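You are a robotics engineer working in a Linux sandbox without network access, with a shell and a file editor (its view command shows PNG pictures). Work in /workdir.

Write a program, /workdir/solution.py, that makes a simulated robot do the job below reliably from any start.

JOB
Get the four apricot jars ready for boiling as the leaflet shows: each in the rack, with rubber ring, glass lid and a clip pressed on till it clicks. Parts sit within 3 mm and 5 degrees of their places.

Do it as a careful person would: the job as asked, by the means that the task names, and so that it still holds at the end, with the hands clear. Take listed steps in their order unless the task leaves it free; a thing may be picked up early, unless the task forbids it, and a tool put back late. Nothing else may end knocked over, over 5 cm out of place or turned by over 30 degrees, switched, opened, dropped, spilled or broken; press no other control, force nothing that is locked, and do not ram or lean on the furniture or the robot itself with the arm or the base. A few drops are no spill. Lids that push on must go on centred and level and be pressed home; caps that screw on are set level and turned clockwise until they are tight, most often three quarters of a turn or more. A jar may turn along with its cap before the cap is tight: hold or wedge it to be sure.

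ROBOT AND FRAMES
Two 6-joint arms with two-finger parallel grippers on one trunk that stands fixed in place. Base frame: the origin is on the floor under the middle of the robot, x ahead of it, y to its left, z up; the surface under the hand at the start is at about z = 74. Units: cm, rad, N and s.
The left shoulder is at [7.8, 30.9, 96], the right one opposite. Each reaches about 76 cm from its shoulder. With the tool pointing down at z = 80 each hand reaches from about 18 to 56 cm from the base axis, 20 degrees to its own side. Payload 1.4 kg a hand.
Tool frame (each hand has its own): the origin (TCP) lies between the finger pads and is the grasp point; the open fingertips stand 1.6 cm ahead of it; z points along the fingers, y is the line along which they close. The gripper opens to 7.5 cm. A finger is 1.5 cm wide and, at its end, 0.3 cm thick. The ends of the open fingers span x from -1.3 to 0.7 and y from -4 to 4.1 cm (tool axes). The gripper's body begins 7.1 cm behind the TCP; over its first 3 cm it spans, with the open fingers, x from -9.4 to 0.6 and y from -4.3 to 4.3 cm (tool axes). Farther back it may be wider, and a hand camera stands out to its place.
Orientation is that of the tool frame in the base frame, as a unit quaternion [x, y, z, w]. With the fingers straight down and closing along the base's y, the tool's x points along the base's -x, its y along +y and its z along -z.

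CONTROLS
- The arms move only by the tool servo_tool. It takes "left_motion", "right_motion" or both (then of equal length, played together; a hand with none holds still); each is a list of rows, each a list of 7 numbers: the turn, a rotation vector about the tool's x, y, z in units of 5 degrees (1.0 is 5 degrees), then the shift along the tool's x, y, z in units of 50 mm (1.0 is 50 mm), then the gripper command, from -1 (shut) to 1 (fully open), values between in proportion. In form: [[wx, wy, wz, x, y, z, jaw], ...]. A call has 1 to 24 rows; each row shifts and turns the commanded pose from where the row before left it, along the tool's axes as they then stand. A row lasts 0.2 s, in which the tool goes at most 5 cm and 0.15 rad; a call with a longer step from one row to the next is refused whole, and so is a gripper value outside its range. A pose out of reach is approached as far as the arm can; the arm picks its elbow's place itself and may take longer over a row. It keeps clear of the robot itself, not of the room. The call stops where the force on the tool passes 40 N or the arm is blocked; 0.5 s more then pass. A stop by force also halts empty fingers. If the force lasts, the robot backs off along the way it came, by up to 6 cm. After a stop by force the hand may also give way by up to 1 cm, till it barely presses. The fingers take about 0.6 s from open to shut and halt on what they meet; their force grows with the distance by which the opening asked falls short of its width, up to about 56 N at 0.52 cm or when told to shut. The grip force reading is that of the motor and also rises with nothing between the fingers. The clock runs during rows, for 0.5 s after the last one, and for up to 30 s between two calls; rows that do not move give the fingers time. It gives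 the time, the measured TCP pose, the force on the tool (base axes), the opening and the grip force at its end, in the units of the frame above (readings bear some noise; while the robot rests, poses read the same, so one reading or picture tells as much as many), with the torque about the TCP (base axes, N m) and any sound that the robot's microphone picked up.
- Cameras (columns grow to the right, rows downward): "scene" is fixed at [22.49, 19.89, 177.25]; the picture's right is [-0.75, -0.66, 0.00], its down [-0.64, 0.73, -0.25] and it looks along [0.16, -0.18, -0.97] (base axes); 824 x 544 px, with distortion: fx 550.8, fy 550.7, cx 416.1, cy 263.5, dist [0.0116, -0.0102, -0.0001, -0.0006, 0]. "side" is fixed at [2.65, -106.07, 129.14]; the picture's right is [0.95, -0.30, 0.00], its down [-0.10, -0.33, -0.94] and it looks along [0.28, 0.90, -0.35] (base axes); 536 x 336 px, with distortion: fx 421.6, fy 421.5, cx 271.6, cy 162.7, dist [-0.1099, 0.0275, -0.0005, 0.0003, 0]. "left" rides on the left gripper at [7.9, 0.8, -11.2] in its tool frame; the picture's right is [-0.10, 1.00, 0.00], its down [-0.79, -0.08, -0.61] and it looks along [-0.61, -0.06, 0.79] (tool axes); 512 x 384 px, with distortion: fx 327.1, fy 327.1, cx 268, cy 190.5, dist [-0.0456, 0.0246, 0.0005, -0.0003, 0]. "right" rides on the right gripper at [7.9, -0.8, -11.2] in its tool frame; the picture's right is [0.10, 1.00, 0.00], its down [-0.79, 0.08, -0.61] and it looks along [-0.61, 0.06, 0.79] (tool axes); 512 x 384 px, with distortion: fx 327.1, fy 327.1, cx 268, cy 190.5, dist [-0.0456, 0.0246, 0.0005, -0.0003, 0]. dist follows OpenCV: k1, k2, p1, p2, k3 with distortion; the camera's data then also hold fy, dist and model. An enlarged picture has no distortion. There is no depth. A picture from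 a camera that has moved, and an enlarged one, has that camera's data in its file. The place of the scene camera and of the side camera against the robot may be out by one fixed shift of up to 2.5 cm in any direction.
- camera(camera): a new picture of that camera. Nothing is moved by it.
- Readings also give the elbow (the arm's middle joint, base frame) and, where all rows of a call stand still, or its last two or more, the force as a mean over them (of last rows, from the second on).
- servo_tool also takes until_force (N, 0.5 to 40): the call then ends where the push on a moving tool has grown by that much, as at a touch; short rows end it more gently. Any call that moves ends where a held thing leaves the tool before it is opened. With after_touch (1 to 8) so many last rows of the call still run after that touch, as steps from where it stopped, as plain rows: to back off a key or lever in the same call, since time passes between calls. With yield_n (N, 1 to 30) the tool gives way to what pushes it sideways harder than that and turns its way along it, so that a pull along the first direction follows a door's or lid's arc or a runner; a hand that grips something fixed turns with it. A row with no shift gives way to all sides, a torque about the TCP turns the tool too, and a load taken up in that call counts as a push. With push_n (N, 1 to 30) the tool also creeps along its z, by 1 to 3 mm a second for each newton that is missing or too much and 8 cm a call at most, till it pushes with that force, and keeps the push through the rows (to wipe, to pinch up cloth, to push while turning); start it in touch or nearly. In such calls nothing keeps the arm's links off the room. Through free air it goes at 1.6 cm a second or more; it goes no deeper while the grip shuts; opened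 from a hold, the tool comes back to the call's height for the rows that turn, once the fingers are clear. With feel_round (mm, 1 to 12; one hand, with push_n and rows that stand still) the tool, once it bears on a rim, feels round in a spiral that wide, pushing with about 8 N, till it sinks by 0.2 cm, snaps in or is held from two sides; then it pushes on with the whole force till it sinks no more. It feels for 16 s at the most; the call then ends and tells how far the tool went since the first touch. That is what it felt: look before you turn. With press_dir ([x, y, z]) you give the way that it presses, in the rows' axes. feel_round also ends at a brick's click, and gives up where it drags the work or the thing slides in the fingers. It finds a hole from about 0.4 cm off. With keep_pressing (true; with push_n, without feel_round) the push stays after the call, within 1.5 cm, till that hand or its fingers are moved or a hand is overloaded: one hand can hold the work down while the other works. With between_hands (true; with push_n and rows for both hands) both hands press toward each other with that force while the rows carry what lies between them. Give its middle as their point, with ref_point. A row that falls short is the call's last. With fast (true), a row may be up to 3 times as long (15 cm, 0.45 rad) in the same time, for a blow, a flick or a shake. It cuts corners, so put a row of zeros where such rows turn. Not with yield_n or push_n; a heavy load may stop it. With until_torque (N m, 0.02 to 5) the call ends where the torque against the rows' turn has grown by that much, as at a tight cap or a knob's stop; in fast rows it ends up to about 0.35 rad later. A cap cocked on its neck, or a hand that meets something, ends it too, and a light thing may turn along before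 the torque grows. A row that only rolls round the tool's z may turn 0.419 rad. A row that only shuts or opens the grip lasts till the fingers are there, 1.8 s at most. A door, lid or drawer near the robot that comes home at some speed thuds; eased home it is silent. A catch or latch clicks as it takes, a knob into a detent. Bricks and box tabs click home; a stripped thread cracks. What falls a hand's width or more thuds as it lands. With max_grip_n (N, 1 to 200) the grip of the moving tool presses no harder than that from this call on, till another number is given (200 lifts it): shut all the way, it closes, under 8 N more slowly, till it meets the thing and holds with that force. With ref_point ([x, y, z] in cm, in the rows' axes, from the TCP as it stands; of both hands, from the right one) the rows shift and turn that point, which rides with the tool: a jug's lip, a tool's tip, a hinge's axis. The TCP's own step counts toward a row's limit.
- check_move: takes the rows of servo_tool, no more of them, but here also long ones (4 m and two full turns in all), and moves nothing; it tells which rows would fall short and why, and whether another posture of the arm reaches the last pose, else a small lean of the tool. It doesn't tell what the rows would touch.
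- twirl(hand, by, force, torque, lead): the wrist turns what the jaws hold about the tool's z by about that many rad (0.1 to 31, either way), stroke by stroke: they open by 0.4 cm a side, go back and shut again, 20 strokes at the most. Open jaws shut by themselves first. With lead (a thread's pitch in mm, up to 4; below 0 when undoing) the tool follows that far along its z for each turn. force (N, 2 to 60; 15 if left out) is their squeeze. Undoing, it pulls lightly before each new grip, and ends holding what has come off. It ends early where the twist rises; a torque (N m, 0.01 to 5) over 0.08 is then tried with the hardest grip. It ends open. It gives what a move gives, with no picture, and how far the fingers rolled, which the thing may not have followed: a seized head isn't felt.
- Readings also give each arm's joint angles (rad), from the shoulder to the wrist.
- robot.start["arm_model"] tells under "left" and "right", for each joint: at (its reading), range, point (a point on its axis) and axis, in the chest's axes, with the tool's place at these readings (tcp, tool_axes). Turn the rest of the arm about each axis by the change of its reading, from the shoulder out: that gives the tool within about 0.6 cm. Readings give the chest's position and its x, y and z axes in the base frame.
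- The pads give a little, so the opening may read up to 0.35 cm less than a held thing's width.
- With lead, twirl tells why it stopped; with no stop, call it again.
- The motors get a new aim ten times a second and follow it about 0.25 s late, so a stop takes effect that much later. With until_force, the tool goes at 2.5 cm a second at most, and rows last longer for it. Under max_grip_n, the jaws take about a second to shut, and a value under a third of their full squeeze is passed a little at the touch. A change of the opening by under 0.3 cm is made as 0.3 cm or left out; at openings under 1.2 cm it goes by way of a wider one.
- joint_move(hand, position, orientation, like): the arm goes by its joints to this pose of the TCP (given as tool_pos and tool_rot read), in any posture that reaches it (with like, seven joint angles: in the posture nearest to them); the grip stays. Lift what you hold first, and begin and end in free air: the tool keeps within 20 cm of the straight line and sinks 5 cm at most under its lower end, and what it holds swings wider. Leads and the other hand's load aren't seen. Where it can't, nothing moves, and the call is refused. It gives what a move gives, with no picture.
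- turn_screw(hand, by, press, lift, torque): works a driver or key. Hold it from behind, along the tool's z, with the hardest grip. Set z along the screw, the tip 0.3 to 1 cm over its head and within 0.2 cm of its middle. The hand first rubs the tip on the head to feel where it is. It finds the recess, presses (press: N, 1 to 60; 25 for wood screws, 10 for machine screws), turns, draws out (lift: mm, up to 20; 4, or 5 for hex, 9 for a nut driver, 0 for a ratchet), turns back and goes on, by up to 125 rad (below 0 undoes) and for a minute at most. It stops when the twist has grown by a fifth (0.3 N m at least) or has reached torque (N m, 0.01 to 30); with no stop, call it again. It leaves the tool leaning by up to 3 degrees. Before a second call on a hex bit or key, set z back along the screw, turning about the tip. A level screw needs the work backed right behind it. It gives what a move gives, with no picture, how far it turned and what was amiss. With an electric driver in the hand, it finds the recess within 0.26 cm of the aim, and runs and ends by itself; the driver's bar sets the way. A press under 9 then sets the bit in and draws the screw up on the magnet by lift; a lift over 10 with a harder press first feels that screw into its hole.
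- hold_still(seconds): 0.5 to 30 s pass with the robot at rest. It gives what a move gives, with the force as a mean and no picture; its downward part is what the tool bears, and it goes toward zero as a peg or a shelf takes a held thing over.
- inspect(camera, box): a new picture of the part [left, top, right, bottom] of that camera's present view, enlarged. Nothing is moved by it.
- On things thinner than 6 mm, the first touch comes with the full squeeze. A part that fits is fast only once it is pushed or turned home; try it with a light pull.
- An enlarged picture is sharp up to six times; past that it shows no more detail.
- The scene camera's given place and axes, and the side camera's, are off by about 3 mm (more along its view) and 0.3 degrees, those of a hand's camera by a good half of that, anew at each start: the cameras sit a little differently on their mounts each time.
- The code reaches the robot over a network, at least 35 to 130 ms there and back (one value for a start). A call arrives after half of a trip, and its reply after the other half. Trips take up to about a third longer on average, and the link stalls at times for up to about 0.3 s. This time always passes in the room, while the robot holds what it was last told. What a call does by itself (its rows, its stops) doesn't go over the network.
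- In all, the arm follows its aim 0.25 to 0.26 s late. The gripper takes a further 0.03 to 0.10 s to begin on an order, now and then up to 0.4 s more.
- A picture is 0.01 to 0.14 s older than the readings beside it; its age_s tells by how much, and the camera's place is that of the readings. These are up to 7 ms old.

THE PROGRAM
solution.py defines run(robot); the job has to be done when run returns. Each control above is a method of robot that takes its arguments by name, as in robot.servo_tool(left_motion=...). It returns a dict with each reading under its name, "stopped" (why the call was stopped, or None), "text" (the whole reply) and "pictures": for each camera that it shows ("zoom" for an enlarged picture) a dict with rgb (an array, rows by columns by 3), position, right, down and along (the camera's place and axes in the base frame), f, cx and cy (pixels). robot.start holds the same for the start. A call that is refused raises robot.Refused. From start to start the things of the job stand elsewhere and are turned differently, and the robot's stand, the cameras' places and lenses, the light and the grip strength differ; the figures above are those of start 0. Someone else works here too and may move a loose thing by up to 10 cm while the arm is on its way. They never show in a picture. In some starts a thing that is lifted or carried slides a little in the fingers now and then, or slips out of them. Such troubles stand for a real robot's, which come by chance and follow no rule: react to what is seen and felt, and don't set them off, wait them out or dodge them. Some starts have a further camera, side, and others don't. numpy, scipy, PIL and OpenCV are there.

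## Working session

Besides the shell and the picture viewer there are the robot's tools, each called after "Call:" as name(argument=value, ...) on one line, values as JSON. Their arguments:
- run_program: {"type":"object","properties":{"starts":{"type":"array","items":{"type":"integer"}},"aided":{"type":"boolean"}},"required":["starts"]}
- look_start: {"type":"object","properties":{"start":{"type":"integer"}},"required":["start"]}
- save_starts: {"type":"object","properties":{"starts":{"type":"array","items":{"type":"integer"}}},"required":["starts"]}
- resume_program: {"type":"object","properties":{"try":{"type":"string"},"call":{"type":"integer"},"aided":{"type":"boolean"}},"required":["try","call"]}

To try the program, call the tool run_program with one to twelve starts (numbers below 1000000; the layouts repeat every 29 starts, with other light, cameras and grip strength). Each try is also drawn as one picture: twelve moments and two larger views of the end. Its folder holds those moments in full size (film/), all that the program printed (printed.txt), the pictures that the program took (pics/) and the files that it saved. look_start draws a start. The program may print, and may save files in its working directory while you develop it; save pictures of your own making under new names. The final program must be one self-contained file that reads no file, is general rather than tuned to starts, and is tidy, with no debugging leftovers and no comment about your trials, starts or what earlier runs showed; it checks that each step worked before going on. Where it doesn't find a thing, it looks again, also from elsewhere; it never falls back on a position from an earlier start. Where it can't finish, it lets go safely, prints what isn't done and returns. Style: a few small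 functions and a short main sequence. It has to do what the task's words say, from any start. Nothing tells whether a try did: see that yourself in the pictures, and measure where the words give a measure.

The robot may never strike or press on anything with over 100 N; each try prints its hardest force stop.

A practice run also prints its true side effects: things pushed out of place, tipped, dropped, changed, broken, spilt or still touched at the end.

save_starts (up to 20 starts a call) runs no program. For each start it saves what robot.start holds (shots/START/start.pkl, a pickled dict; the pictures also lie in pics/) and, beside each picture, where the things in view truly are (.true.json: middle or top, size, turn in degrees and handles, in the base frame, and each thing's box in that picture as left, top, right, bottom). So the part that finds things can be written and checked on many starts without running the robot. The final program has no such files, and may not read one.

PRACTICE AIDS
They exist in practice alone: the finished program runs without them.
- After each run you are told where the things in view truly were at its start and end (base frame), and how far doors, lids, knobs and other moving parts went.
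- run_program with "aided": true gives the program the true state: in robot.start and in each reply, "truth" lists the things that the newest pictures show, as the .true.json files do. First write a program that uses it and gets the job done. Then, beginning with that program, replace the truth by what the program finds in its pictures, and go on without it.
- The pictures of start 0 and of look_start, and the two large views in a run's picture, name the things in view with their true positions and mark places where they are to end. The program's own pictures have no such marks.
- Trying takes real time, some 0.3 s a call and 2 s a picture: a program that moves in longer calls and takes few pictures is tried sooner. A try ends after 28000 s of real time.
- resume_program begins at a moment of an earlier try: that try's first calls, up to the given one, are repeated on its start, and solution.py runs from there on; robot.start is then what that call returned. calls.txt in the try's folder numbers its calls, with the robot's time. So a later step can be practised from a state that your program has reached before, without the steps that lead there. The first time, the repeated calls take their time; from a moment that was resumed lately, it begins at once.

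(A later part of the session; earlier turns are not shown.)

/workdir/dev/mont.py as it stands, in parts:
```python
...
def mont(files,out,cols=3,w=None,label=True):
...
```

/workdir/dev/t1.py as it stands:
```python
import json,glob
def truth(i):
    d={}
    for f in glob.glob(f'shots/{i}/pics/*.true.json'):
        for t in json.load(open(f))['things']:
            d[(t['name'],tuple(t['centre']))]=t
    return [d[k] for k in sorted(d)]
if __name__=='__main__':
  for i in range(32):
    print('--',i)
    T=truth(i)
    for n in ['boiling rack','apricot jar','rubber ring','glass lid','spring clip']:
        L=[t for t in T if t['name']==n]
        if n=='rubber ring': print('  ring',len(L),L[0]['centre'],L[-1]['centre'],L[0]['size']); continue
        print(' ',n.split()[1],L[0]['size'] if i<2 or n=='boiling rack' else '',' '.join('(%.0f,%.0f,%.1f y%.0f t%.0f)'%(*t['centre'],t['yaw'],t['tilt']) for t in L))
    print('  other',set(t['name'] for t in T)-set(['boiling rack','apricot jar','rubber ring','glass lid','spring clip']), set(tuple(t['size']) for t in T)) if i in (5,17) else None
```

```bash
cd /workdir; cat > dev/kin.py <<'E'
import numpy as np
from scipy.spatial.transform import Rotation as Rot
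def pose(R=None,p=(0,0,0)):
    T=np.eye(4); T[:3,3]=p
    if R is not None: T[:3,:3]=R
    return T
def rot(axis,a): return Rot.from_rotvec(np.asarray(axis,float)*a).as_matrix()
X,Y,Z=np.eye(3)
def aim(yaw,tilt=0.,roll=0.):
    return rot(Z,yaw)@rot(Y,np.pi-tilt)@rot(Z,roll)
class Kin:
    def __init__(s,start,side):
        m=start['arm_model'][side]; J=[0,1,3,4,5,6]
        s.at=np.array(m['at'])[J]; s.lim=np.array(m['range'])[J]
        c=np.array(start['chest position'])
        s.pt=np.array(m['point'])[J]+c; s.ax=np.array(m['axis'])[J]; s.ax/=np.linalg.norm(s.ax,axis=1)[:,None]
        s.T0=pose(Rot.from_matrix(np.array(m['tool_axes']).T).as_matrix(),np.array(m['tcp'])+c)
    def fk(s,q,jac=False):
        T=np.eye(4); A=[];P=[]
        for i in range(6):
            A.append(T[:3,:3]@s.ax[i]);P.append(T[:3,:3]@s.pt[i]+T[:3,3])
            R=rot(s.ax[i],q[i]-s.at[i]); T=T@pose(R,s.pt[i]-R@s.pt[i])
        T=T@s.T0
        if not jac: return T
        A=np.array(A);P=np.array(P)
        return T,np.vstack([np.cross(A,T[:3,3]-P).T,A.T])
    def ik(s,T,q=None,n=40):
        q=np.array(s.at if q is None else q,float)
        for _ in range(n):
            F,J=s.fk(q,True)
            e=np.r_[T[:3,3]-F[:3,3],20*Rot.from_matrix(T[:3,:3]@F[:3,:3].T).as_rotvec()]
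            if np.abs(e).max()<1e-4: break
            J[3:]*=20
            d=np.linalg.solve(J.T@J+0.05*np.eye(6),J.T@e); d*=min(1,0.4/np.abs(d).max())
            q=np.clip(q+d,s.lim[:,0],s.lim[:,1]); q[2]=max(q[2],0.27)
        return q,np.abs(e).max()
def read(r,side): return pose(Rot.from_quat(r[side+'_tool_rot']).as_matrix(),r[side+'_tool_pos'])
def joints(r,side): return np.array(r[side+'_joint angles'])[[0,1,3,4,5,6]]
def campose(p): return pose(np.array([p['right'],p['down'],p['along']]).T,p['position'])
E
cat > dev/k1.py <<'E'
import pickle,sys; sys.path.insert(0,'dev')
from kin import *
np.set_printoptions(precision=3,suppress=True,linewidth=160)
for i in (0,5,19):
  s=pickle.load(open(f'shots/{i}/start.pkl','rb'))
  for side in('left','right'):
    k=Kin(s,side)
    q0=np.array([0,0,np.pi/2,np.pi/2,np.pi/2,0]); T,J=k.fk(q0,True)
    print(side,T[:3].ravel(), (np.linalg.inv(read(s,side))@campose(s['pictures'][side]))[:3].ravel(), s['pictures'][side]['f'])
s=pickle.load(open(f'shots/0/start.pkl','rb'));k=Kin(s,'left')
print(J[3:].T)
print(k.fk([0.009, 0.476, 1.203, 1.475, 1.569, -0.044])[:3,3],'vs 40.4, 29.85, 98.83')
print(k.ik(pose(aim(0),[40,30,100])))
T=read(s,'left')@pose(p=[-10,0,0]); print(k.ik(T))
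E
python3 dev/k1.py
```

```text
left [ -1.      0.      0.     28.089   0.      1.     -0.     30.009  -0.     -0.     -1.    104.36 ] [ -0.096  -0.788  -0.609   7.912   0.995  -0.077  -0.058   0.759  -0.001  -0.611   0.791 -11.222] 327.1
right [ -1.      0.     -0.     28.093   0.      1.      0.    -29.992   0.      0.     -1.    104.362] [  0.1    -0.788  -0.608   7.862   0.995   0.079   0.061  -0.79   -0.     -0.611   0.792 -11.231] 327.1
left [ -1.      0.      0.     28.107   0.      1.     -0.     29.997  -0.     -0.     -1.    104.374] [ -0.099  -0.787  -0.608   7.919   0.995  -0.078  -0.06    0.799   0.     -0.611   0.791 -11.207] 327.1
right [ -1.     -0.     -0.     28.106  -0.      1.      0.    -30.004   0.      0.     -1.    104.371] [  0.098  -0.788  -0.608   7.877   0.995   0.077   0.06   -0.777  -0.001  -0.611   0.792 -11.257] 327.1
left [ -1.      0.      0.     28.104   0.      1.     -0.     29.995  -0.     -0.     -1.    104.371] [ -0.097  -0.786  -0.61    7.907   0.995  -0.078  -0.059   0.796  -0.001  -0.613   0.79  -11.197] 327.1
right [ -1.     -0.     -0.     28.094  -0.      1.     -0.    -30.003   0.     -0.     -1.    104.368] [  0.097  -0.786  -0.61    7.89    0.995   0.076   0.06   -0.783  -0.001  -0.613   0.79  -11.198] 327.1
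[[ 0.  0.  1.]
 [ 0.  1.  0.]
 [ 0.  1. -0.]
 [ 0.  1. -0.]
 [-1.  0.  0.]
 [-0. -0. -1.]]
[40.398 29.863 98.8  ] vs 40.4, 29.85, 98.83
(array([0.   , 0.453, 1.186, 1.502, 1.571, 0.   ]), np.float64(1.652180466749087e-05))
(array([-0.342,  0.475,  1.338,  1.343,  1.58 , -0.33 ]), np.float64(1.0747385073806457e-07))
```

```bash
cd /workdir; cat > dev/k2.py <<'E'
import pickle,sys; sys.path.insert(0,'dev')
from kin import *
from scipy.optimize import least_squares
np.set_printoptions(precision=3,suppress=True,linewidth=160)
def fk(u,P,s):
    R=rot(Z,u[0]); p=np.array([P[0],-s*P[1],P[2]])+R@[P[3],0,0]
    R=R@rot(Y,u[1]); p=p+R@[0,0,P[4]]
    R=R@rot(Y,u[2]); p=p+R@[-P[5],0,P[6]]
    R=R@rot(Y,u[3]); p=p+R@[0,0,P[7]]
    R=R@rot(X,u[4])@rot(Z,u[5]); return pose(R,p+R@[P[8],0,P[9]])
st=pickle.load(open('shots/3/start.pkl','rb'))
for side,s in(('left',-1),('right',1)):
    k=Kin(st,side); Q=k.at+np.random.uniform(-1,1,(30,6))
    def f(P): return np.concatenate([(fk((q-[0,0,0,0,np.pi/2,0])*[s,1,1,1,s,s],P,s)-k.fk(q))[:3].ravel() for q in Q])
    r=least_squares(f,[6,30,96,2,26.4,6,24.5,7.4,4.4,16.6]); print(r.x,np.abs(r.fun).max())
E
python3 dev/k2.py
cat > dev/base.py <<'E'
import numpy as np, cv2, pickle, time
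from scipy.spatial.transform import Rotation as Rot
np.set_printoptions(precision=3,suppress=True,linewidth=170)
X,Y,Z=np.eye(3)
inv=np.linalg.inv; norm=np.linalg.norm; D=np.radians
def pose(R=None,p=(0,0,0)):
    T=np.eye(4); T[:3,3]=p
    if R is not None: T[:3,:3]=R
    return T
def rot(axis,a=1.0): return Rot.from_rotvec(np.asarray(axis,float)*a).as_matrix()
def rv(R): return Rot.from_matrix(R[:3,:3]).as_rotvec()
def aim(yaw,tilt=0.,roll=0.): return rot(Z,yaw)@rot(Y,np.pi-tilt)@rot(Z,roll)
def app(T,P): return np.asarray(P)@T[:3,:3].T+T[:3,3]
def campose(p): return pose(np.array([p['right'],p['down'],p['along']]).T,p['position'])
SG={'left':-1,'right':1}
def fk(u,s):
    R=rot(Z,u[0]); p=np.array([6,-s*30,96.])+R@[2,0,0]
    R=R@rot(Y,u[1]); p=p+R@[0,0,26.4]
    R=R@rot(Y,u[2]); p=p+R@[-6,0,24.5]
    R=R@rot(Y,u[3]); p=p+R@[0,0,7.06]
    R=R@rot(X,u[4])@rot(Z,u[5]); return pose(R,p+R@[4.4,0,16.97])
def ik(T,s):
    R=T[:3,:3]; W=T[:3,3]-R@[4.4,0,16.97]-[6,-s*30,96.]
    h=np.arctan2(W[1],W[0]); b,c,d=Rot.from_matrix(rot(Z,-h)@R).as_euler('YXZ'); b%=2*np.pi
    r=np.hypot(W[0],W[1])-2-7.06*np.sin(b); z=W[2]-7.06*np.cos(b); L=np.hypot(6,24.5)
    cs=(r*r+z*z-26.4**2-L*L)/(2*26.4*L)
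    if abs(cs)>1: return None
    e=np.arccos(cs); a=np.arctan2(r,z)-np.arctan2(L*np.sin(e),26.4+L*cs); e+=np.arctan2(6,24.5)
    return np.array([h,a,e,b-a-e,c,d])
LO=np.array([-2.5,-1.536,0.4,-1.536,-1.536,-2.059]);HI=np.array([2.5,2.059,3.05,1.536,1.536,2.059])
def ok(T,s,m=0.05):
    u=ik(T,s); return u is not None and (u>LO+m).all() and (u<HI-m).all()
def read(r,side): return pose(Rot.from_quat(r[side+'_tool_rot']).as_matrix(),r[side+'_tool_pos'])
def joints(r,side):
    s=SG[side]; return (np.array(r[side+'_joint angles'])[[0,1,3,4,5,6]]-[0,0,0,0,np.pi/2,0])*[s,1,1,1,s,s]
def interp(A,B,t): return pose(A[:3,:3]@rot(rv(A[:3,:3].T@B[:3,:3]),t),A[:3,3]*(1-t)+B[:3,3]*t)
def project(p,P):
    C=(np.asarray(P)-p['position'])@np.array([p['right'],p['down'],p['along']]).T
    u=C[...,0]/C[...,2];v=C[...,1]/C[...,2]
    if 'dist' in p:
        d=p['dist'];r2=u*u+v*v;k=1+d[0]*r2+d[1]*r2*r2
        u,v=u*k+2*d[2]*u*v+d[3]*(r2+2*u*u),v*k+d[2]*(r2+2*v*v)+2*d[3]*u*v
    return np.stack([u*p['f']+p['cx'],v*p.get('fy',p['f'])+p['cy']],-1)
def rays(p,uv):
    uv=np.asarray(uv,float).reshape(-1,2)
    K=np.array([[p['f'],0,p['cx']],[0,p.get('fy',p['f']),p['cy']],[0,0,1]])
    n=cv2.undistortPoints(uv[:,None],K,np.array(p.get('dist',np.zeros(5))))[:,0]
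    return np.c_[n,np.ones(len(n))]@np.array([p['right'],p['down'],p['along']])
def onplane(p,uv,z):
    d=rays(p,uv); return p['position']+d*((z-p['position'][2])/d[:,2])[:,None]
E
python3 - <<'E'
import sys; sys.path.insert(0,'/workdir/dev')
from base import *
for i in (0,3):
  st=pickle.load(open(f'/workdir/shots/{i}/start.pkl','rb'))
  for side in SG:
    print(joints(st,side),ik(read(st,side),SG[side]), fk(joints(st,side),SG[side])[:3,3]-st[side+'_tool_pos'])
E
```

```text
[ 6.01  30.01  95.99   2.001 26.404  5.994 24.497  7.402  4.399 16.626] 0.0034774741215244376
[ 6.011 29.992 95.991  2.    26.396  6.002 24.496  7.399  4.4   16.63 ] 0.008176570725723309
[ 0.45   0.11   1.805  1.237 -0.01   0.438] [ 0.451  0.111  1.805  1.238 -0.011  0.439] [ 0.061 -0.023  0.014]
[ 0.314  0.283  1.587  1.272 -0.014  0.305] [ 0.314  0.282  1.587  1.271 -0.015  0.306] [ 0.001 -0.028 -0.007]
[ 0.339  0.122  1.686  1.36  -0.016  0.325] [ 0.339  0.123  1.686  1.359 -0.015  0.325] [-0.033  0.009  0.022]
[ 0.08  -0.021  1.934  1.227 -0.012  0.079] [ 0.081 -0.021  1.933  1.228 -0.012  0.077] [ 0.006 -0.011 -0.017]
```

```bash
cd /workdir; sed -i 's/7\.06/7.4/g; s/16\.97/16.63/g' dev/base.py; cat > dev/reach.py <<'E'
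import sys; sys.path.insert(0,'/workdir/dev')
from base import *
from t1 import truth
def mint(p,side,yaws=None):
    s=SG[side]; h=np.arctan2(p[1]+s*30,p[0]-6)
    for t in range(0,80,2):
        for y in (yaws if yaws is not None else [h]):
            if ok(pose(aim(y,D(t)),p),s,0.06): return t
    return 99
for i in range(29):
    T=truth(i); r=[t for t in T if t['name']=='boiling rack'][0]; a=D(r['yaw'])
    H=[np.array(r['centre'])*[1,1,0]+rot(Z,a)@[sx*5.1,sy*5.1,0]+[0,0,84] for sx in(-1,1) for sy in (-1,1)]
    H.sort(key=lambda p:(p[0]>r['centre'][0],p[1]))
    f=lambda n,side,z:[mint(np.r_[t['centre'][:2],z],side) for t in T if t['name']==n]
    print(i,'hold L',[mint(p,'left') for p in H],'clipb L',[mint(p,'left',[a+np.pi/2,a-np.pi/2]) for p in H],'clipa',[mint(p,'left',[a,a+np.pi]) for p in H],'R',[mint(p,'right') for p in H],'jar',f('apricot jar','left',81)[-1],'ring',f('rubber ring','left',77)[-1],'lidL',f('glass lid','left',76),'lidR',f('glass lid','right',76),'clip',max(f('spring clip','right',76)))
E
python3 dev/reach.py | sed 's/, /,/g'
```

```text
0 hold L [0,0,10,0] clipb L [0,0,8,0] clipa [0,0,0,0] R [4,22,20,38] jar 16 ring 0 lidL [0,6,18,76] lidR [0,0,0,34] clip 0
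1 hold L [0,0,8,2] clipb L [0,0,8,2] clipa [0,0,0,0] R [24,42,40,60] jar 10 ring 14 lidL [0,0,12,30] lidR [0,0,10,28] clip 28
2 hold L [0,0,10,0] clipb L [0,0,10,0] clipa [0,0,8,0] R [0,18,18,34] jar 12 ring 0 lidL [0,8,20,40] lidR [0,0,0,8] clip 0
3 hold L [18,6,38,26] clipb L [20,4,42,28] clipa [22,0,66,60] R [10,24,32,44] jar 20 ring 20 lidL [10,36,46,99] lidR [0,0,6,54] clip 6
4 hold L [0,0,0,0] clipb L [0,0,0,0] clipa [0,0,0,0] R [22,44,34,56] jar 26 ring 4 lidL [0,0,2,32] lidR [0,0,0,30] clip 0
5 hold L [0,0,10,4] clipb L [0,0,0,0] clipa [0,0,10,4] R [4,24,18,36] jar 12 ring 8 lidL [2,14,26,99] lidR [0,0,0,36] clip 0
6 hold L [0,0,6,0] clipb L [0,0,6,0] clipa [0,0,2,0] R [12,28,30,46] jar 22 ring 0 lidL [0,0,12,52] lidR [0,0,0,24] clip 0
7 hold L [0,0,16,10] clipb L [0,0,16,10] clipa [0,0,24,0] R [26,44,44,64] jar 24 ring 14 lidL [0,0,12,34] lidR [0,0,10,24] clip 0
8 hold L [0,0,20,12] clipb L [0,0,22,12] clipa [0,0,36,0] R [20,36,38,54] jar 30 ring 10 lidL [0,4,18,70] lidR [0,0,0,36] clip 0
9 hold L [12,2,32,24] clipb L [12,0,36,24] clipa [12,0,66,99] R [24,40,46,62] jar 44 ring 20 lidL [0,12,36,56] lidR [0,0,10,32] clip 0
10 hold L [22,10,42,30] clipb L [26,8,48,32] clipa [30,0,72,66] R [18,30,40,52] jar 24 ring 20 lidL [10,30,44,99] lidR [0,0,8,36] clip 14
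11 hold L [0,0,22,14] clipb L [0,0,22,14] clipa [0,0,42,34] R [14,32,30,48] jar 28 ring 8 lidL [0,14,26,54] lidR [0,0,0,30] clip 22
12 hold L [12,0,32,22] clipb L [14,0,36,22] clipa [14,0,52,38] R [10,24,30,44] jar 24 ring 8 lidL [2,28,46,99] lidR [0,0,4,28] clip 0
13 hold L [6,0,26,16] clipb L [6,0,28,16] clipa [4,0,40,0] R [6,20,26,38] jar 24 ring 8 lidL [12,22,34,72] lidR [0,0,0,24] clip 0
14 hold L [0,0,4,0] clipb L [0,0,2,0] clipa [0,0,0,0] R [24,42,40,60] jar 4 ring 2 lidL [0,0,8,18] lidR [0,0,0,16] clip 0
15 hold L [8,0,28,18] clipb L [6,0,46,28] clipa [8,0,30,18] R [10,24,28,42] jar 30 ring 16 lidL [12,26,44,78] lidR [0,0,6,38] clip 0
16 hold L [0,0,0,0] clipb L [0,0,0,0] clipa [0,0,0,0] R [8,26,26,42] jar 0 ring 0 lidL [0,0,6,30] lidR [0,0,0,12] clip 0
17 hold L [10,0,30,18] clipb L [10,0,32,20] clipa [8,0,48,32] R [6,22,26,40] jar 24 ring 8 lidL [4,20,34,76] lidR [0,0,0,12] clip 14
18 hold L [0,0,2,0] clipb L [0,0,0,0] clipa [0,0,0,0] R [10,30,26,44] jar 2 ring 0 lidL [0,0,8,44] lidR [0,0,0,18] clip 18
19 hold L [0,0,22,20] clipb L [0,0,22,20] clipa [0,0,99,99] R [50,99,72,99] jar 34 ring 30 lidL [0,0,16,46] lidR [2,12,26,48] clip 8
20 hold L [0,0,12,6] clipb L [0,0,0,0] clipa [0,0,12,6] R [16,34,30,48] jar 40 ring 0 lidL [0,0,10,36] lidR [0,0,0,4] clip 0
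21 hold L [0,0,16,12] clipb L [0,0,16,12] clipa [0,0,32,0] R [34,54,52,99] jar 46 ring 26 lidL [0,6,20,40] lidR [0,4,24,48] clip 36
22 hold L [0,0,0,0] clipb L [0,0,0,0] clipa [0,0,0,0] R [6,26,22,40] jar 2 ring 0 lidL [0,0,8,46] lidR [0,0,0,14] clip 0
23 hold L [0,0,0,0] clipb L [0,0,0,0] clipa [0,0,0,0] R [14,34,28,46] jar 0 ring 0 lidL [0,0,0,18] lidR [0,0,0,20] clip 0
24 hold L [0,0,0,0] clipb L [0,0,0,0] clipa [0,0,0,0] R [8,28,22,40] jar 0 ring 0 lidL [0,0,0,28] lidR [0,0,0,10] clip 0
25 hold L [2,0,24,16] clipb L [0,0,24,16] clipa [0,0,42,28] R [12,30,30,46] jar 20 ring 8 lidL [0,14,26,40] lidR [0,0,0,16] clip 12
26 hold L [0,0,8,2] clipb L [0,0,8,2] clipa [0,0,0,0] R [24,44,42,62] jar 6 ring 4 lidL [0,0,0,16] lidR [0,0,0,16] clip 10
27 hold L [0,0,0,0] clipb L [0,0,0,0] clipa [0,0,0,0] R [0,22,14,34] jar 0 ring 0 lidL [0,0,0,28] lidR [0,0,0,14] clip 0
28 hold L [0,0,8,0] clipb L [0,0,8,0] clipa [0,0,6,0] R [2,18,20,34] jar 16 ring 0 lidL [0,6,18,34] lidR [0,0,0,10] clip 0
```

```bash
cd /workdir; cat > dev/arm0.py <<'E'
from base import *
class Arm0:
    def __init__(s,robot,side):
        s.robot=robot;s.side=side;s.s=SG[side];s.r=robot.start;s.cmd=read(s.r,side);s.jaw=1;s.log=[]
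    def jm(s,T):
        s.r=s.robot.joint_move(hand=s.side,position=T[:3,3].tolist(),orientation=Rot.from_matrix(T[:3,:3]).as_quat().tolist());s.cmd=T;s.rec('jm')
    def rec(s,tag): s.log.append((tag,s.cmd.copy(),{k:v for k,v in s.r.items() if k!='pictures'}))
    def go(s,T,v=3.,w=0.12,still=1,**kw):
        n=int(max(norm(T[:3,3]-s.cmd[:3,3])/v,norm(rv(inv(s.cmd)@T))/w))+1
        A=s.cmd;rows=[]
        for k in range(n):
            B=interp(A,T,(k+1)/n);d=inv(s.cmd)@B;s.cmd=B
            rows.append([*(rv(d)/D(5)),*(d[:3,3]/5),s.jaw])
        rows+=[[0]*6+[s.jaw]]*still
        for k in range(0,len(rows),24): s.r=s.robot.servo_tool(**{s.side+'_motion':[[float(x) for x in r] for r in rows[k:k+24]]},**kw)
        s.rec('go')
    def hold(s,t=0.5): s.r=s.robot.hold_still(seconds=t); s.rec('hold')
def zoom(robot,p,cam,c,rad):
    uv=project(p,c); k=rad*p['f']/((np.array(c)-p['position'])@p['along'])
    H,W=p['rgb'].shape[:2]
    return robot.inspect(camera=cam,box=[int(max(0,uv[0]-k)),int(max(0,uv[1]-k)),int(min(W,uv[0]+k)),int(min(H,uv[1]+k))])['pictures']['zoom']
E
cat > solution.py <<'E'
import sys; sys.path.insert(0,'/workdir/dev')
from arm0 import *
def run(robot):
    L=Arm0(robot,'left');R=Arm0(robot,'right')
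    rack=np.array(robot.start['truth'][0]['centre'])*[1,1,0]+[0,0,74.3]
    L.jm(pose(aim(0.6,0.3),[36,56,100]));R.jm(pose(aim(-0.3,0.3),[36,-44,100]))
    P=robot.start['pictures'];out={'truth':robot.start['truth'],'shots':[]}
    out['rack']=zoom(robot,P['scene'],'scene',rack,13)
    out['rackside']=zoom(robot,P['side'],'side',rack,13)
    out['gs']=zoom(robot,P['side'],'side',[32,-44,108],16); out['gsT']=read(R.r,'right')
    rng=np.random.default_rng(0)
    for A,N in((L,36),(R,8)):
        for k in range(N):
            for _ in range(10000):
                if k%3==0 or A is R:
                    p=rack+rng.uniform([-8,-8,13],[6,8,22]); h=np.arctan2(p[1]+A.s*30,p[0]-6)
                    T=pose(aim(h+rng.uniform(-.8,.8),rng.uniform(-0.1,0.75)),p)
                else: T=pose(A.cmd[:3,:3],A.cmd[:3,3]+rng.uniform(-1.2,1.2,3))
                if ok(T,A.s,0.1): break
            A.go(T); A.hold()
            out['shots'].append((A.side,A.log[-1],robot.camera(camera=A.side)['pictures'][A.side]))
            if k%12==0: out['shots'][-1]+=(zoom(robot,P['side'],'side',A.cmd[:3,3]+[-4,0,6],16),zoom(robot,P['scene'],'scene',A.cmd[:3,3]+[-4,0,6],16))
        A.go(pose(aim(-0.6*A.s,0.3),[36,-50*A.s,100]))
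    out['log']={'left':L.log,'right':R.log}
    pickle.dump(out,open('data.pkl','wb'))
E
```

```text
(no output)
```

Call:
run_program(starts=[0,11,16], aided=true)

```text
start 0: the program ran to its end; ended at 140 s after 147 calls; force stops 0; side effects: none; picture: runs/005_start0/film.png
truly, at the start (base frame, cm): boiling rack middle [45.1, 9.7, 76.4], turned -94.0 degrees; apricot jar middle [28.8, 28.7, 79.0], turned -90.0 degrees; rubber ring middle [28.7, 38.5, 75.9], turned -90.0 degrees; glass lid middle [25.5, -6.9, 75.1], turned -57.0 degrees; apricot jar middle [36.6, 28.7, 79.0], turned -90.0 degrees; rubber ring middle [36.5, 38.5, 75.9], turned -90.0 degrees; glass lid middle [36.6, -10.5, 75.4], turned -90.0 degrees; apricot jar middle [44.6, 30.6, 79.0], turned 167.0 degrees; rubber ring middle [44.3, 38.5, 75.9], turned -90.0 degrees; glass lid middle [44.4, -10.5, 75.4], turned -90.0 degrees; apricot jar middle [60.2, 29.8, 76.8], turned -85.0 degrees; rubber ring middle [52.1, 38.5, 75.9], turned -90.0 degrees; glass lid middle [66.7, -13.1, 74.6], turned -11.0 degrees; spring clip middle [49.9, -28.2, 75.4], turned 46.0 degrees; spring clip middle [37.4, -24.8, 75.6], turned 56.0 degrees; spring clip middle [29.2, -21.0, 75.6], turned -46.0 degrees
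truly, at the end (base frame, cm): boiling rack middle [45.1, 9.7, 76.4], turned -94.0 degrees; apricot jar middle [28.8, 28.7, 79.0], turned -90.0 degrees; rubber ring middle [28.7, 38.5, 75.9], turned -90.0 degrees; glass lid middle [25.5, -6.9, 75.1], turned -57.0 degrees; apricot jar middle [36.6, 28.7, 79.0], turned -90.0 degrees; rubber ring middle [36.5, 38.5, 75.9], turned -90.0 degrees; glass lid middle [36.6, -10.5, 75.4], turned -90.0 degrees; apricot jar middle [44.6, 30.6, 79.0], turned 167.0 degrees; rubber ring middle [44.3, 38.5, 75.9], turned -90.0 degrees; glass lid middle [44.4, -10.5, 75.4], turned -90.0 degrees; apricot jar middle [60.2, 29.8, 76.8], turned -85.0 degrees; rubber ring middle [52.1, 38.5, 75.9], turned -90.0 degrees; glass lid middle [66.7, -13.1, 74.6], turned -11.0 degrees; spring clip middle [49.9, -28.2, 75.4], turned 46.0 degrees; spring clip middle [37.4, -24.8, 75.6], turned 56.0 degrees; spring clip middle [29.2, -21.0, 75.6], turned -46.0 degrees

start 11: the program ran to its end; ended at 142 s after 147 calls; force stops 0; side effects: none; picture: runs/005_start11/film.png
truly, at the start (base frame, cm): boiling rack middle [51.2, 9.5, 76.4], turned -96.0 degrees; apricot jar middle [32.4, 29.8, 79.0], turned -167.0 degrees; rubber ring middle [33.4, 38.5, 75.9], turned -90.0 degrees; glass lid middle [29.9, -7.2, 75.1], turned 102.0 degrees; apricot jar middle [41.3, 28.7, 79.0], turned -90.0 degrees; rubber ring middle [41.2, 38.5, 75.9], turned -90.0 degrees; glass lid middle [41.6, -10.5, 75.4], turned -90.0 degrees; apricot jar middle [49.1, 28.8, 79.0], turned -90.0 degrees; rubber ring middle [49.0, 38.6, 75.9], turned -90.0 degrees; glass lid middle [49.4, -10.5, 75.4], turned -90.0 degrees; apricot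 jar middle [65.3, 34.5, 78.2], turned -174.0 degrees; rubber ring middle [56.8, 38.7, 75.9], turned -90.0 degrees; glass lid middle [63.4, -10.2, 75.0], turned -64.0 degrees; spring clip middle [33.6, -30.9, 74.8], turned 79.0 degrees; spring clip middle [38.5, -19.3, 75.6], turned 140.0 degrees; spring clip middle [63.2, -21.2, 75.4], turned 117.0 degrees
truly, at the end (base frame, cm): boiling rack middle [51.2, 9.5, 76.4], turned -96.0 degrees; apricot jar middle [32.4, 29.8, 79.0], turned -167.0 degrees; rubber ring middle [33.4, 38.5, 75.9], turned -90.0 degrees; glass lid middle [29.9, -7.2, 75.1], turned 102.0 degrees; apricot jar middle [41.3, 28.7, 79.0], turned -90.0 degrees; rubber ring middle [41.2, 38.5, 75.9], turned -90.0 degrees; glass lid middle [41.6, -10.5, 75.4], turned -90.0 degrees; apricot jar middle [49.1, 28.8, 79.0], turned -90.0 degrees; rubber ring middle [49.0, 38.6, 75.9], turned -90.0 degrees; glass lid middle [49.4, -10.5, 75.4], turned -90.0 degrees; apricot jar middle [65.3, 34.5, 78.2], turned -174.0 degrees; rubber ring middle [56.8, 38.7, 75.9], turned -90.0 degrees; glass lid middle [63.4, -10.2, 75.0], turned -64.0 degrees; spring clip middle [33.6, -30.9, 74.8], turned 79.0 degrees; spring clip middle [38.5, -19.3, 75.6], turned 140.0 degrees; spring clip middle [63.2, -21.2, 75.4], turned 117.0 degrees

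start 16: the program ran to its end; ended at 137 s after 147 calls; force stops 0; side effects: none; picture: runs/005_start16/film.png
truly, at the start (base frame, cm): boiling rack middle [43.1, 13.8, 76.4], turned -86.0 degrees; apricot jar middle [28.8, 33.7, 79.0], turned -90.0 degrees; rubber ring middle [28.8, 43.5, 75.9], turned -90.0 degrees; glass lid middle [28.5, -5.8, 75.4], turned -89.0 degrees; apricot jar middle [36.6, 33.7, 79.0], turned -90.0 degrees; rubber ring middle [36.6, 43.5, 75.9], turned -90.0 degrees; glass lid middle [36.3, -5.7, 75.4], turned -89.0 degrees; apricot jar middle [44.4, 33.7, 79.0], turned -90.0 degrees; rubber ring middle [44.4, 43.5, 75.9], turned -90.0 degrees; glass lid middle [43.9, -3.5, 75.4], turned -177.0 degrees; apricot jar middle [52.2, 33.7, 79.0], turned -90.0 degrees; rubber ring middle [52.2, 43.5, 75.9], turned -90.0 degrees; glass lid middle [54.1, -7.5, 75.4], turned -104.0 degrees; spring clip middle [35.2, -24.6, 74.8], turned -179.0 degrees; spring clip middle [45.9, -13.1, 75.6], turned 43.0 degrees; spring clip middle [32.0, -13.4, 75.6], turned 86.0 degrees
truly, at the end (base frame, cm): boiling rack middle [43.1, 13.8, 76.4], turned -86.0 degrees; apricot jar middle [28.8, 33.7, 79.0], turned -90.0 degrees; rubber ring middle [28.8, 43.5, 75.9], turned -90.0 degrees; glass lid middle [28.5, -5.8, 75.4], turned -89.0 degrees; apricot jar middle [36.6, 33.7, 79.0], turned -90.0 degrees; rubber ring middle [36.6, 43.5, 75.9], turned -90.0 degrees; glass lid middle [36.3, -5.7, 75.4], turned -89.0 degrees; apricot jar middle [44.4, 33.7, 79.0], turned -90.0 degrees; rubber ring middle [44.4, 43.5, 75.9], turned -90.0 degrees; glass lid middle [43.9, -3.5, 75.4], turned -177.0 degrees; apricot jar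 middle [52.2, 33.7, 79.0], turned -90.0 degrees; rubber ring middle [52.2, 43.5, 75.9], turned -90.0 degrees; glass lid middle [54.1, -7.5, 75.4], turned -104.0 degrees; spring clip middle [35.2, -24.6, 74.8], turned -179.0 degrees; spring clip middle [45.9, -13.1, 75.6], turned 43.0 degrees; spring clip middle [32.0, -13.4, 75.6], turned 86.0 degrees
```

```bash
cd /workdir; ls -d runs/*; ls -la --time-style=full-iso runs/*/printed.txt runs/*/data.pkl
```

```text
runs/003_start0
runs/004_start0
runs/005_start0
runs/005_start11
runs/005_start16
-rw-r--r-- 1 agent agent     9617 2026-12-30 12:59:52.218426313 +0000 runs/003_start0/printed.txt
-rw-r--r-- 1 agent agent     8124 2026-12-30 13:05:36.670438903 +0000 runs/004_start0/printed.txt
-rw-r--r-- 1 agent agent 36290897 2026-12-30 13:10:32.702449723 +0000 runs/005_start0/data.pkl
-rw-r--r-- 1 agent agent        0 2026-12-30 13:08:04.412837048 +0000 runs/005_start0/printed.txt
-rw-r--r-- 1 agent agent 36290670 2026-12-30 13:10:31.494449678 +0000 runs/005_start11/data.pkl
-rw-r--r-- 1 agent agent        0 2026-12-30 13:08:04.356112681 +0000 runs/005_start11/printed.txt
-rw-r--r-- 1 agent agent 36290915 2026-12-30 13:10:30.078449627 +0000 runs/005_start16/data.pkl
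-rw-r--r-- 1 agent agent        0 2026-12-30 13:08:03.594444273 +0000 runs/005_start16/printed.txt
```

```bash
cd /workdir; df -h . | tail -1; python3 - <<'E'
import sys; sys.path.insert(0,'dev')
from base import *; from mont import mont
d=pickle.load(open('runs/005_start0/data.pkl','rb'))
b=lambda p:p['rgb'][:,:,::-1]
S=d['shots']
mont([b(d['gs']),b(d['rackside']),b(S[0][3]),b(S[12][3]),b(S[24][3]),b(S[36][3]),b(S[0][2]),b(S[12][2]),b(S[24][2])],'tmp/a.png',3)
E
```

```text
/dev/vda        252G  1.8G   80G   3% /
```

View /workdir/tmp/a.png

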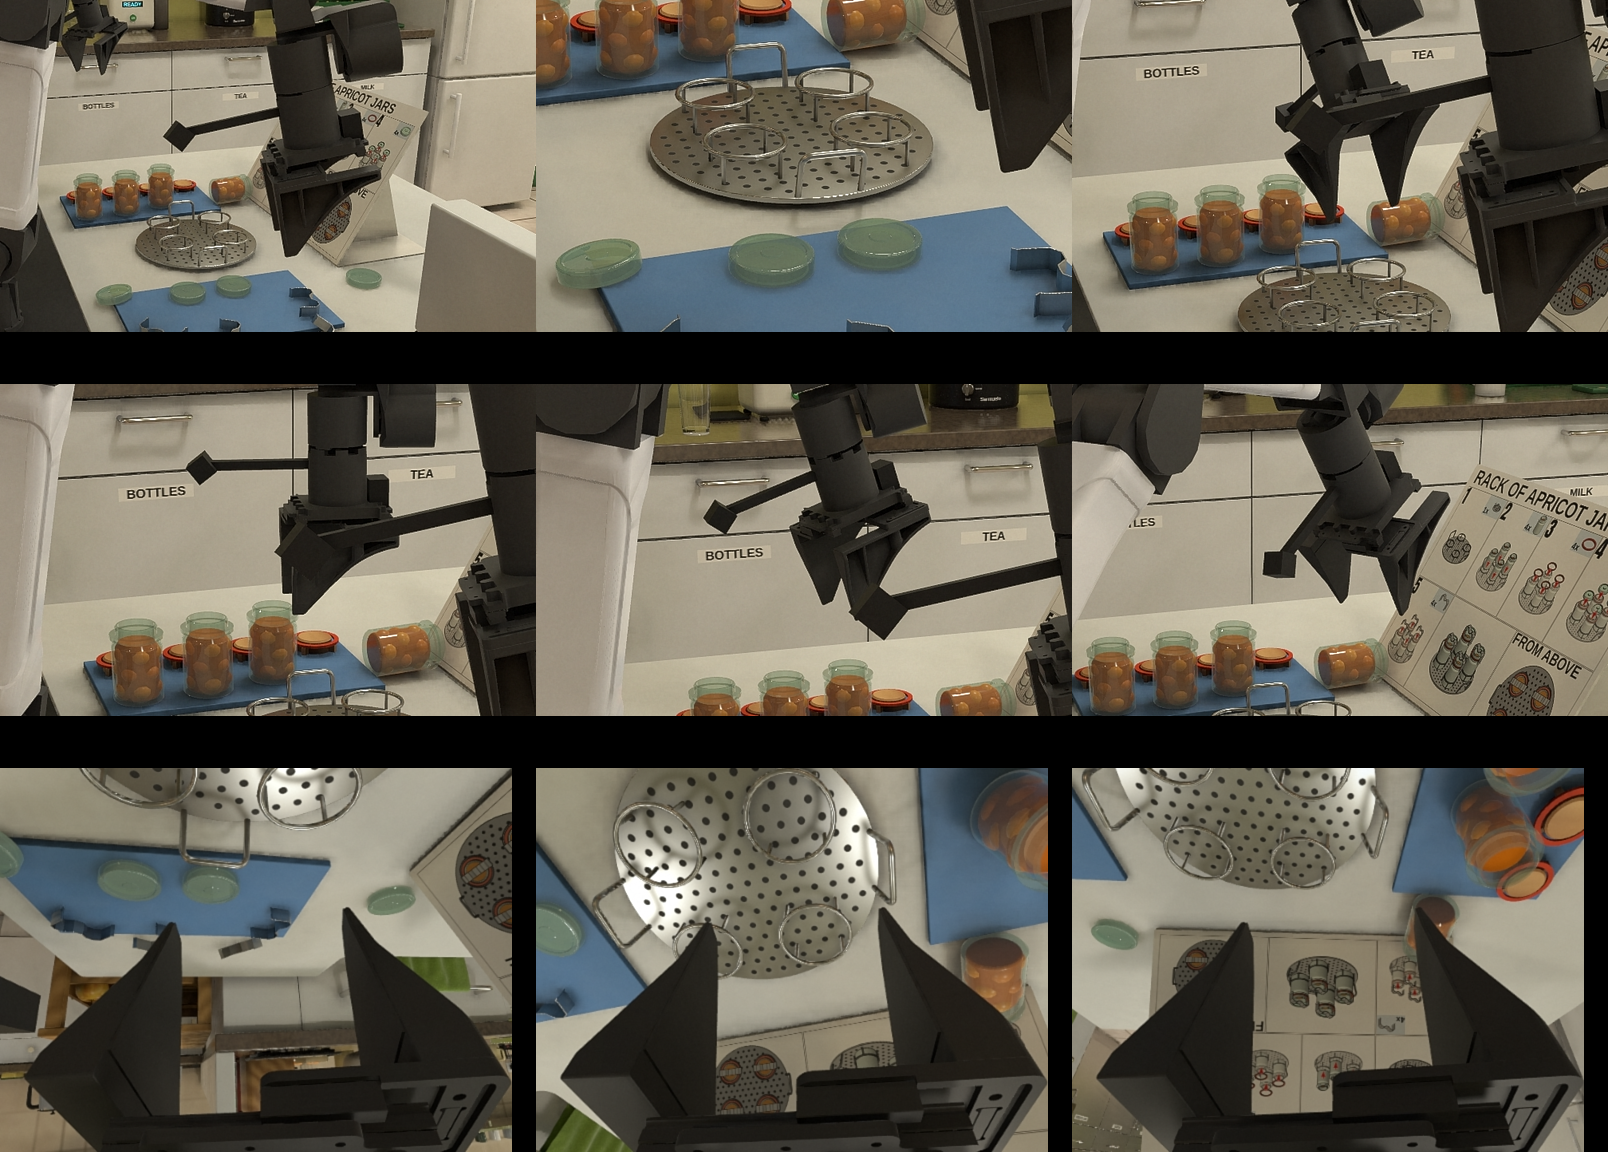

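```bash
cd /workdir; cat > dev/r1.py <<'E'
import sys; sys.path.insert(0,'dev')
from base import *; from mont import mont
def ortho(p,c,half,s,z,yaw=0):
    g=(np.arange(int(2*half*s))-half*s+0.5)/s
    A,B=np.meshgrid(g,-g); P=np.stack([A,B,0*A],-1)@rot(Z,yaw).T+[c[0],c[1],z]
    uv=project(p,P).astype('f4'); return cv2.remap(p['rgb'],uv[...,0],uv[...,1],cv2.INTER_CUBIC)
if __name__=='__main__':
  ims=[]
  for i in (0,11,16):
    d=pickle.load(open(f'runs/005_start{i}/data.pkl','rb')); t=d['truth'][0]
    im=ortho(d['rack'],t['centre'],14,30,74.3,D(t['yaw']))
    g=cv2.cvtColor(im,cv2.COLOR_RGB2GRAY).astype('f4'); bg=cv2.morphologyEx(g,cv2.MORPH_CLOSE,np.ones((27,27)))
    m=(g<0.6*bg).astype('u1'); n,lab,st,ce=cv2.connectedComponentsWithStats(m)
    k=(st[:,4]>200)&(st[:,4]<400)&(abs(st[:,2]-st[:,3])<3); P=(ce[k]-419.5)/30*[1,-1]
    print(len(P),np.sqrt(np.median(st[k,4])/np.pi)/30)
    from scipy.spatial import cKDTree
    dd,ii=cKDTree(P).query(P,3); print(np.median(dd[:,1]),np.median(dd[:,2]))
    ims.append(im[:,:,::-1].copy())
    if i==0:
      for r in sorted(set(np.round(P[:,1]/0.1))): pass
  mont(ims[:2],'tmp/a.png',2)
E
python3 dev/r1.py
```

```text
116 0.2997234115548734
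1.6277165616867757 1.6361716252437506
116 0.292557672294384
1.6186682077304058 1.6280542491890813
115 0.3003128386955965
1.618402740382597 1.6297211058282328
```

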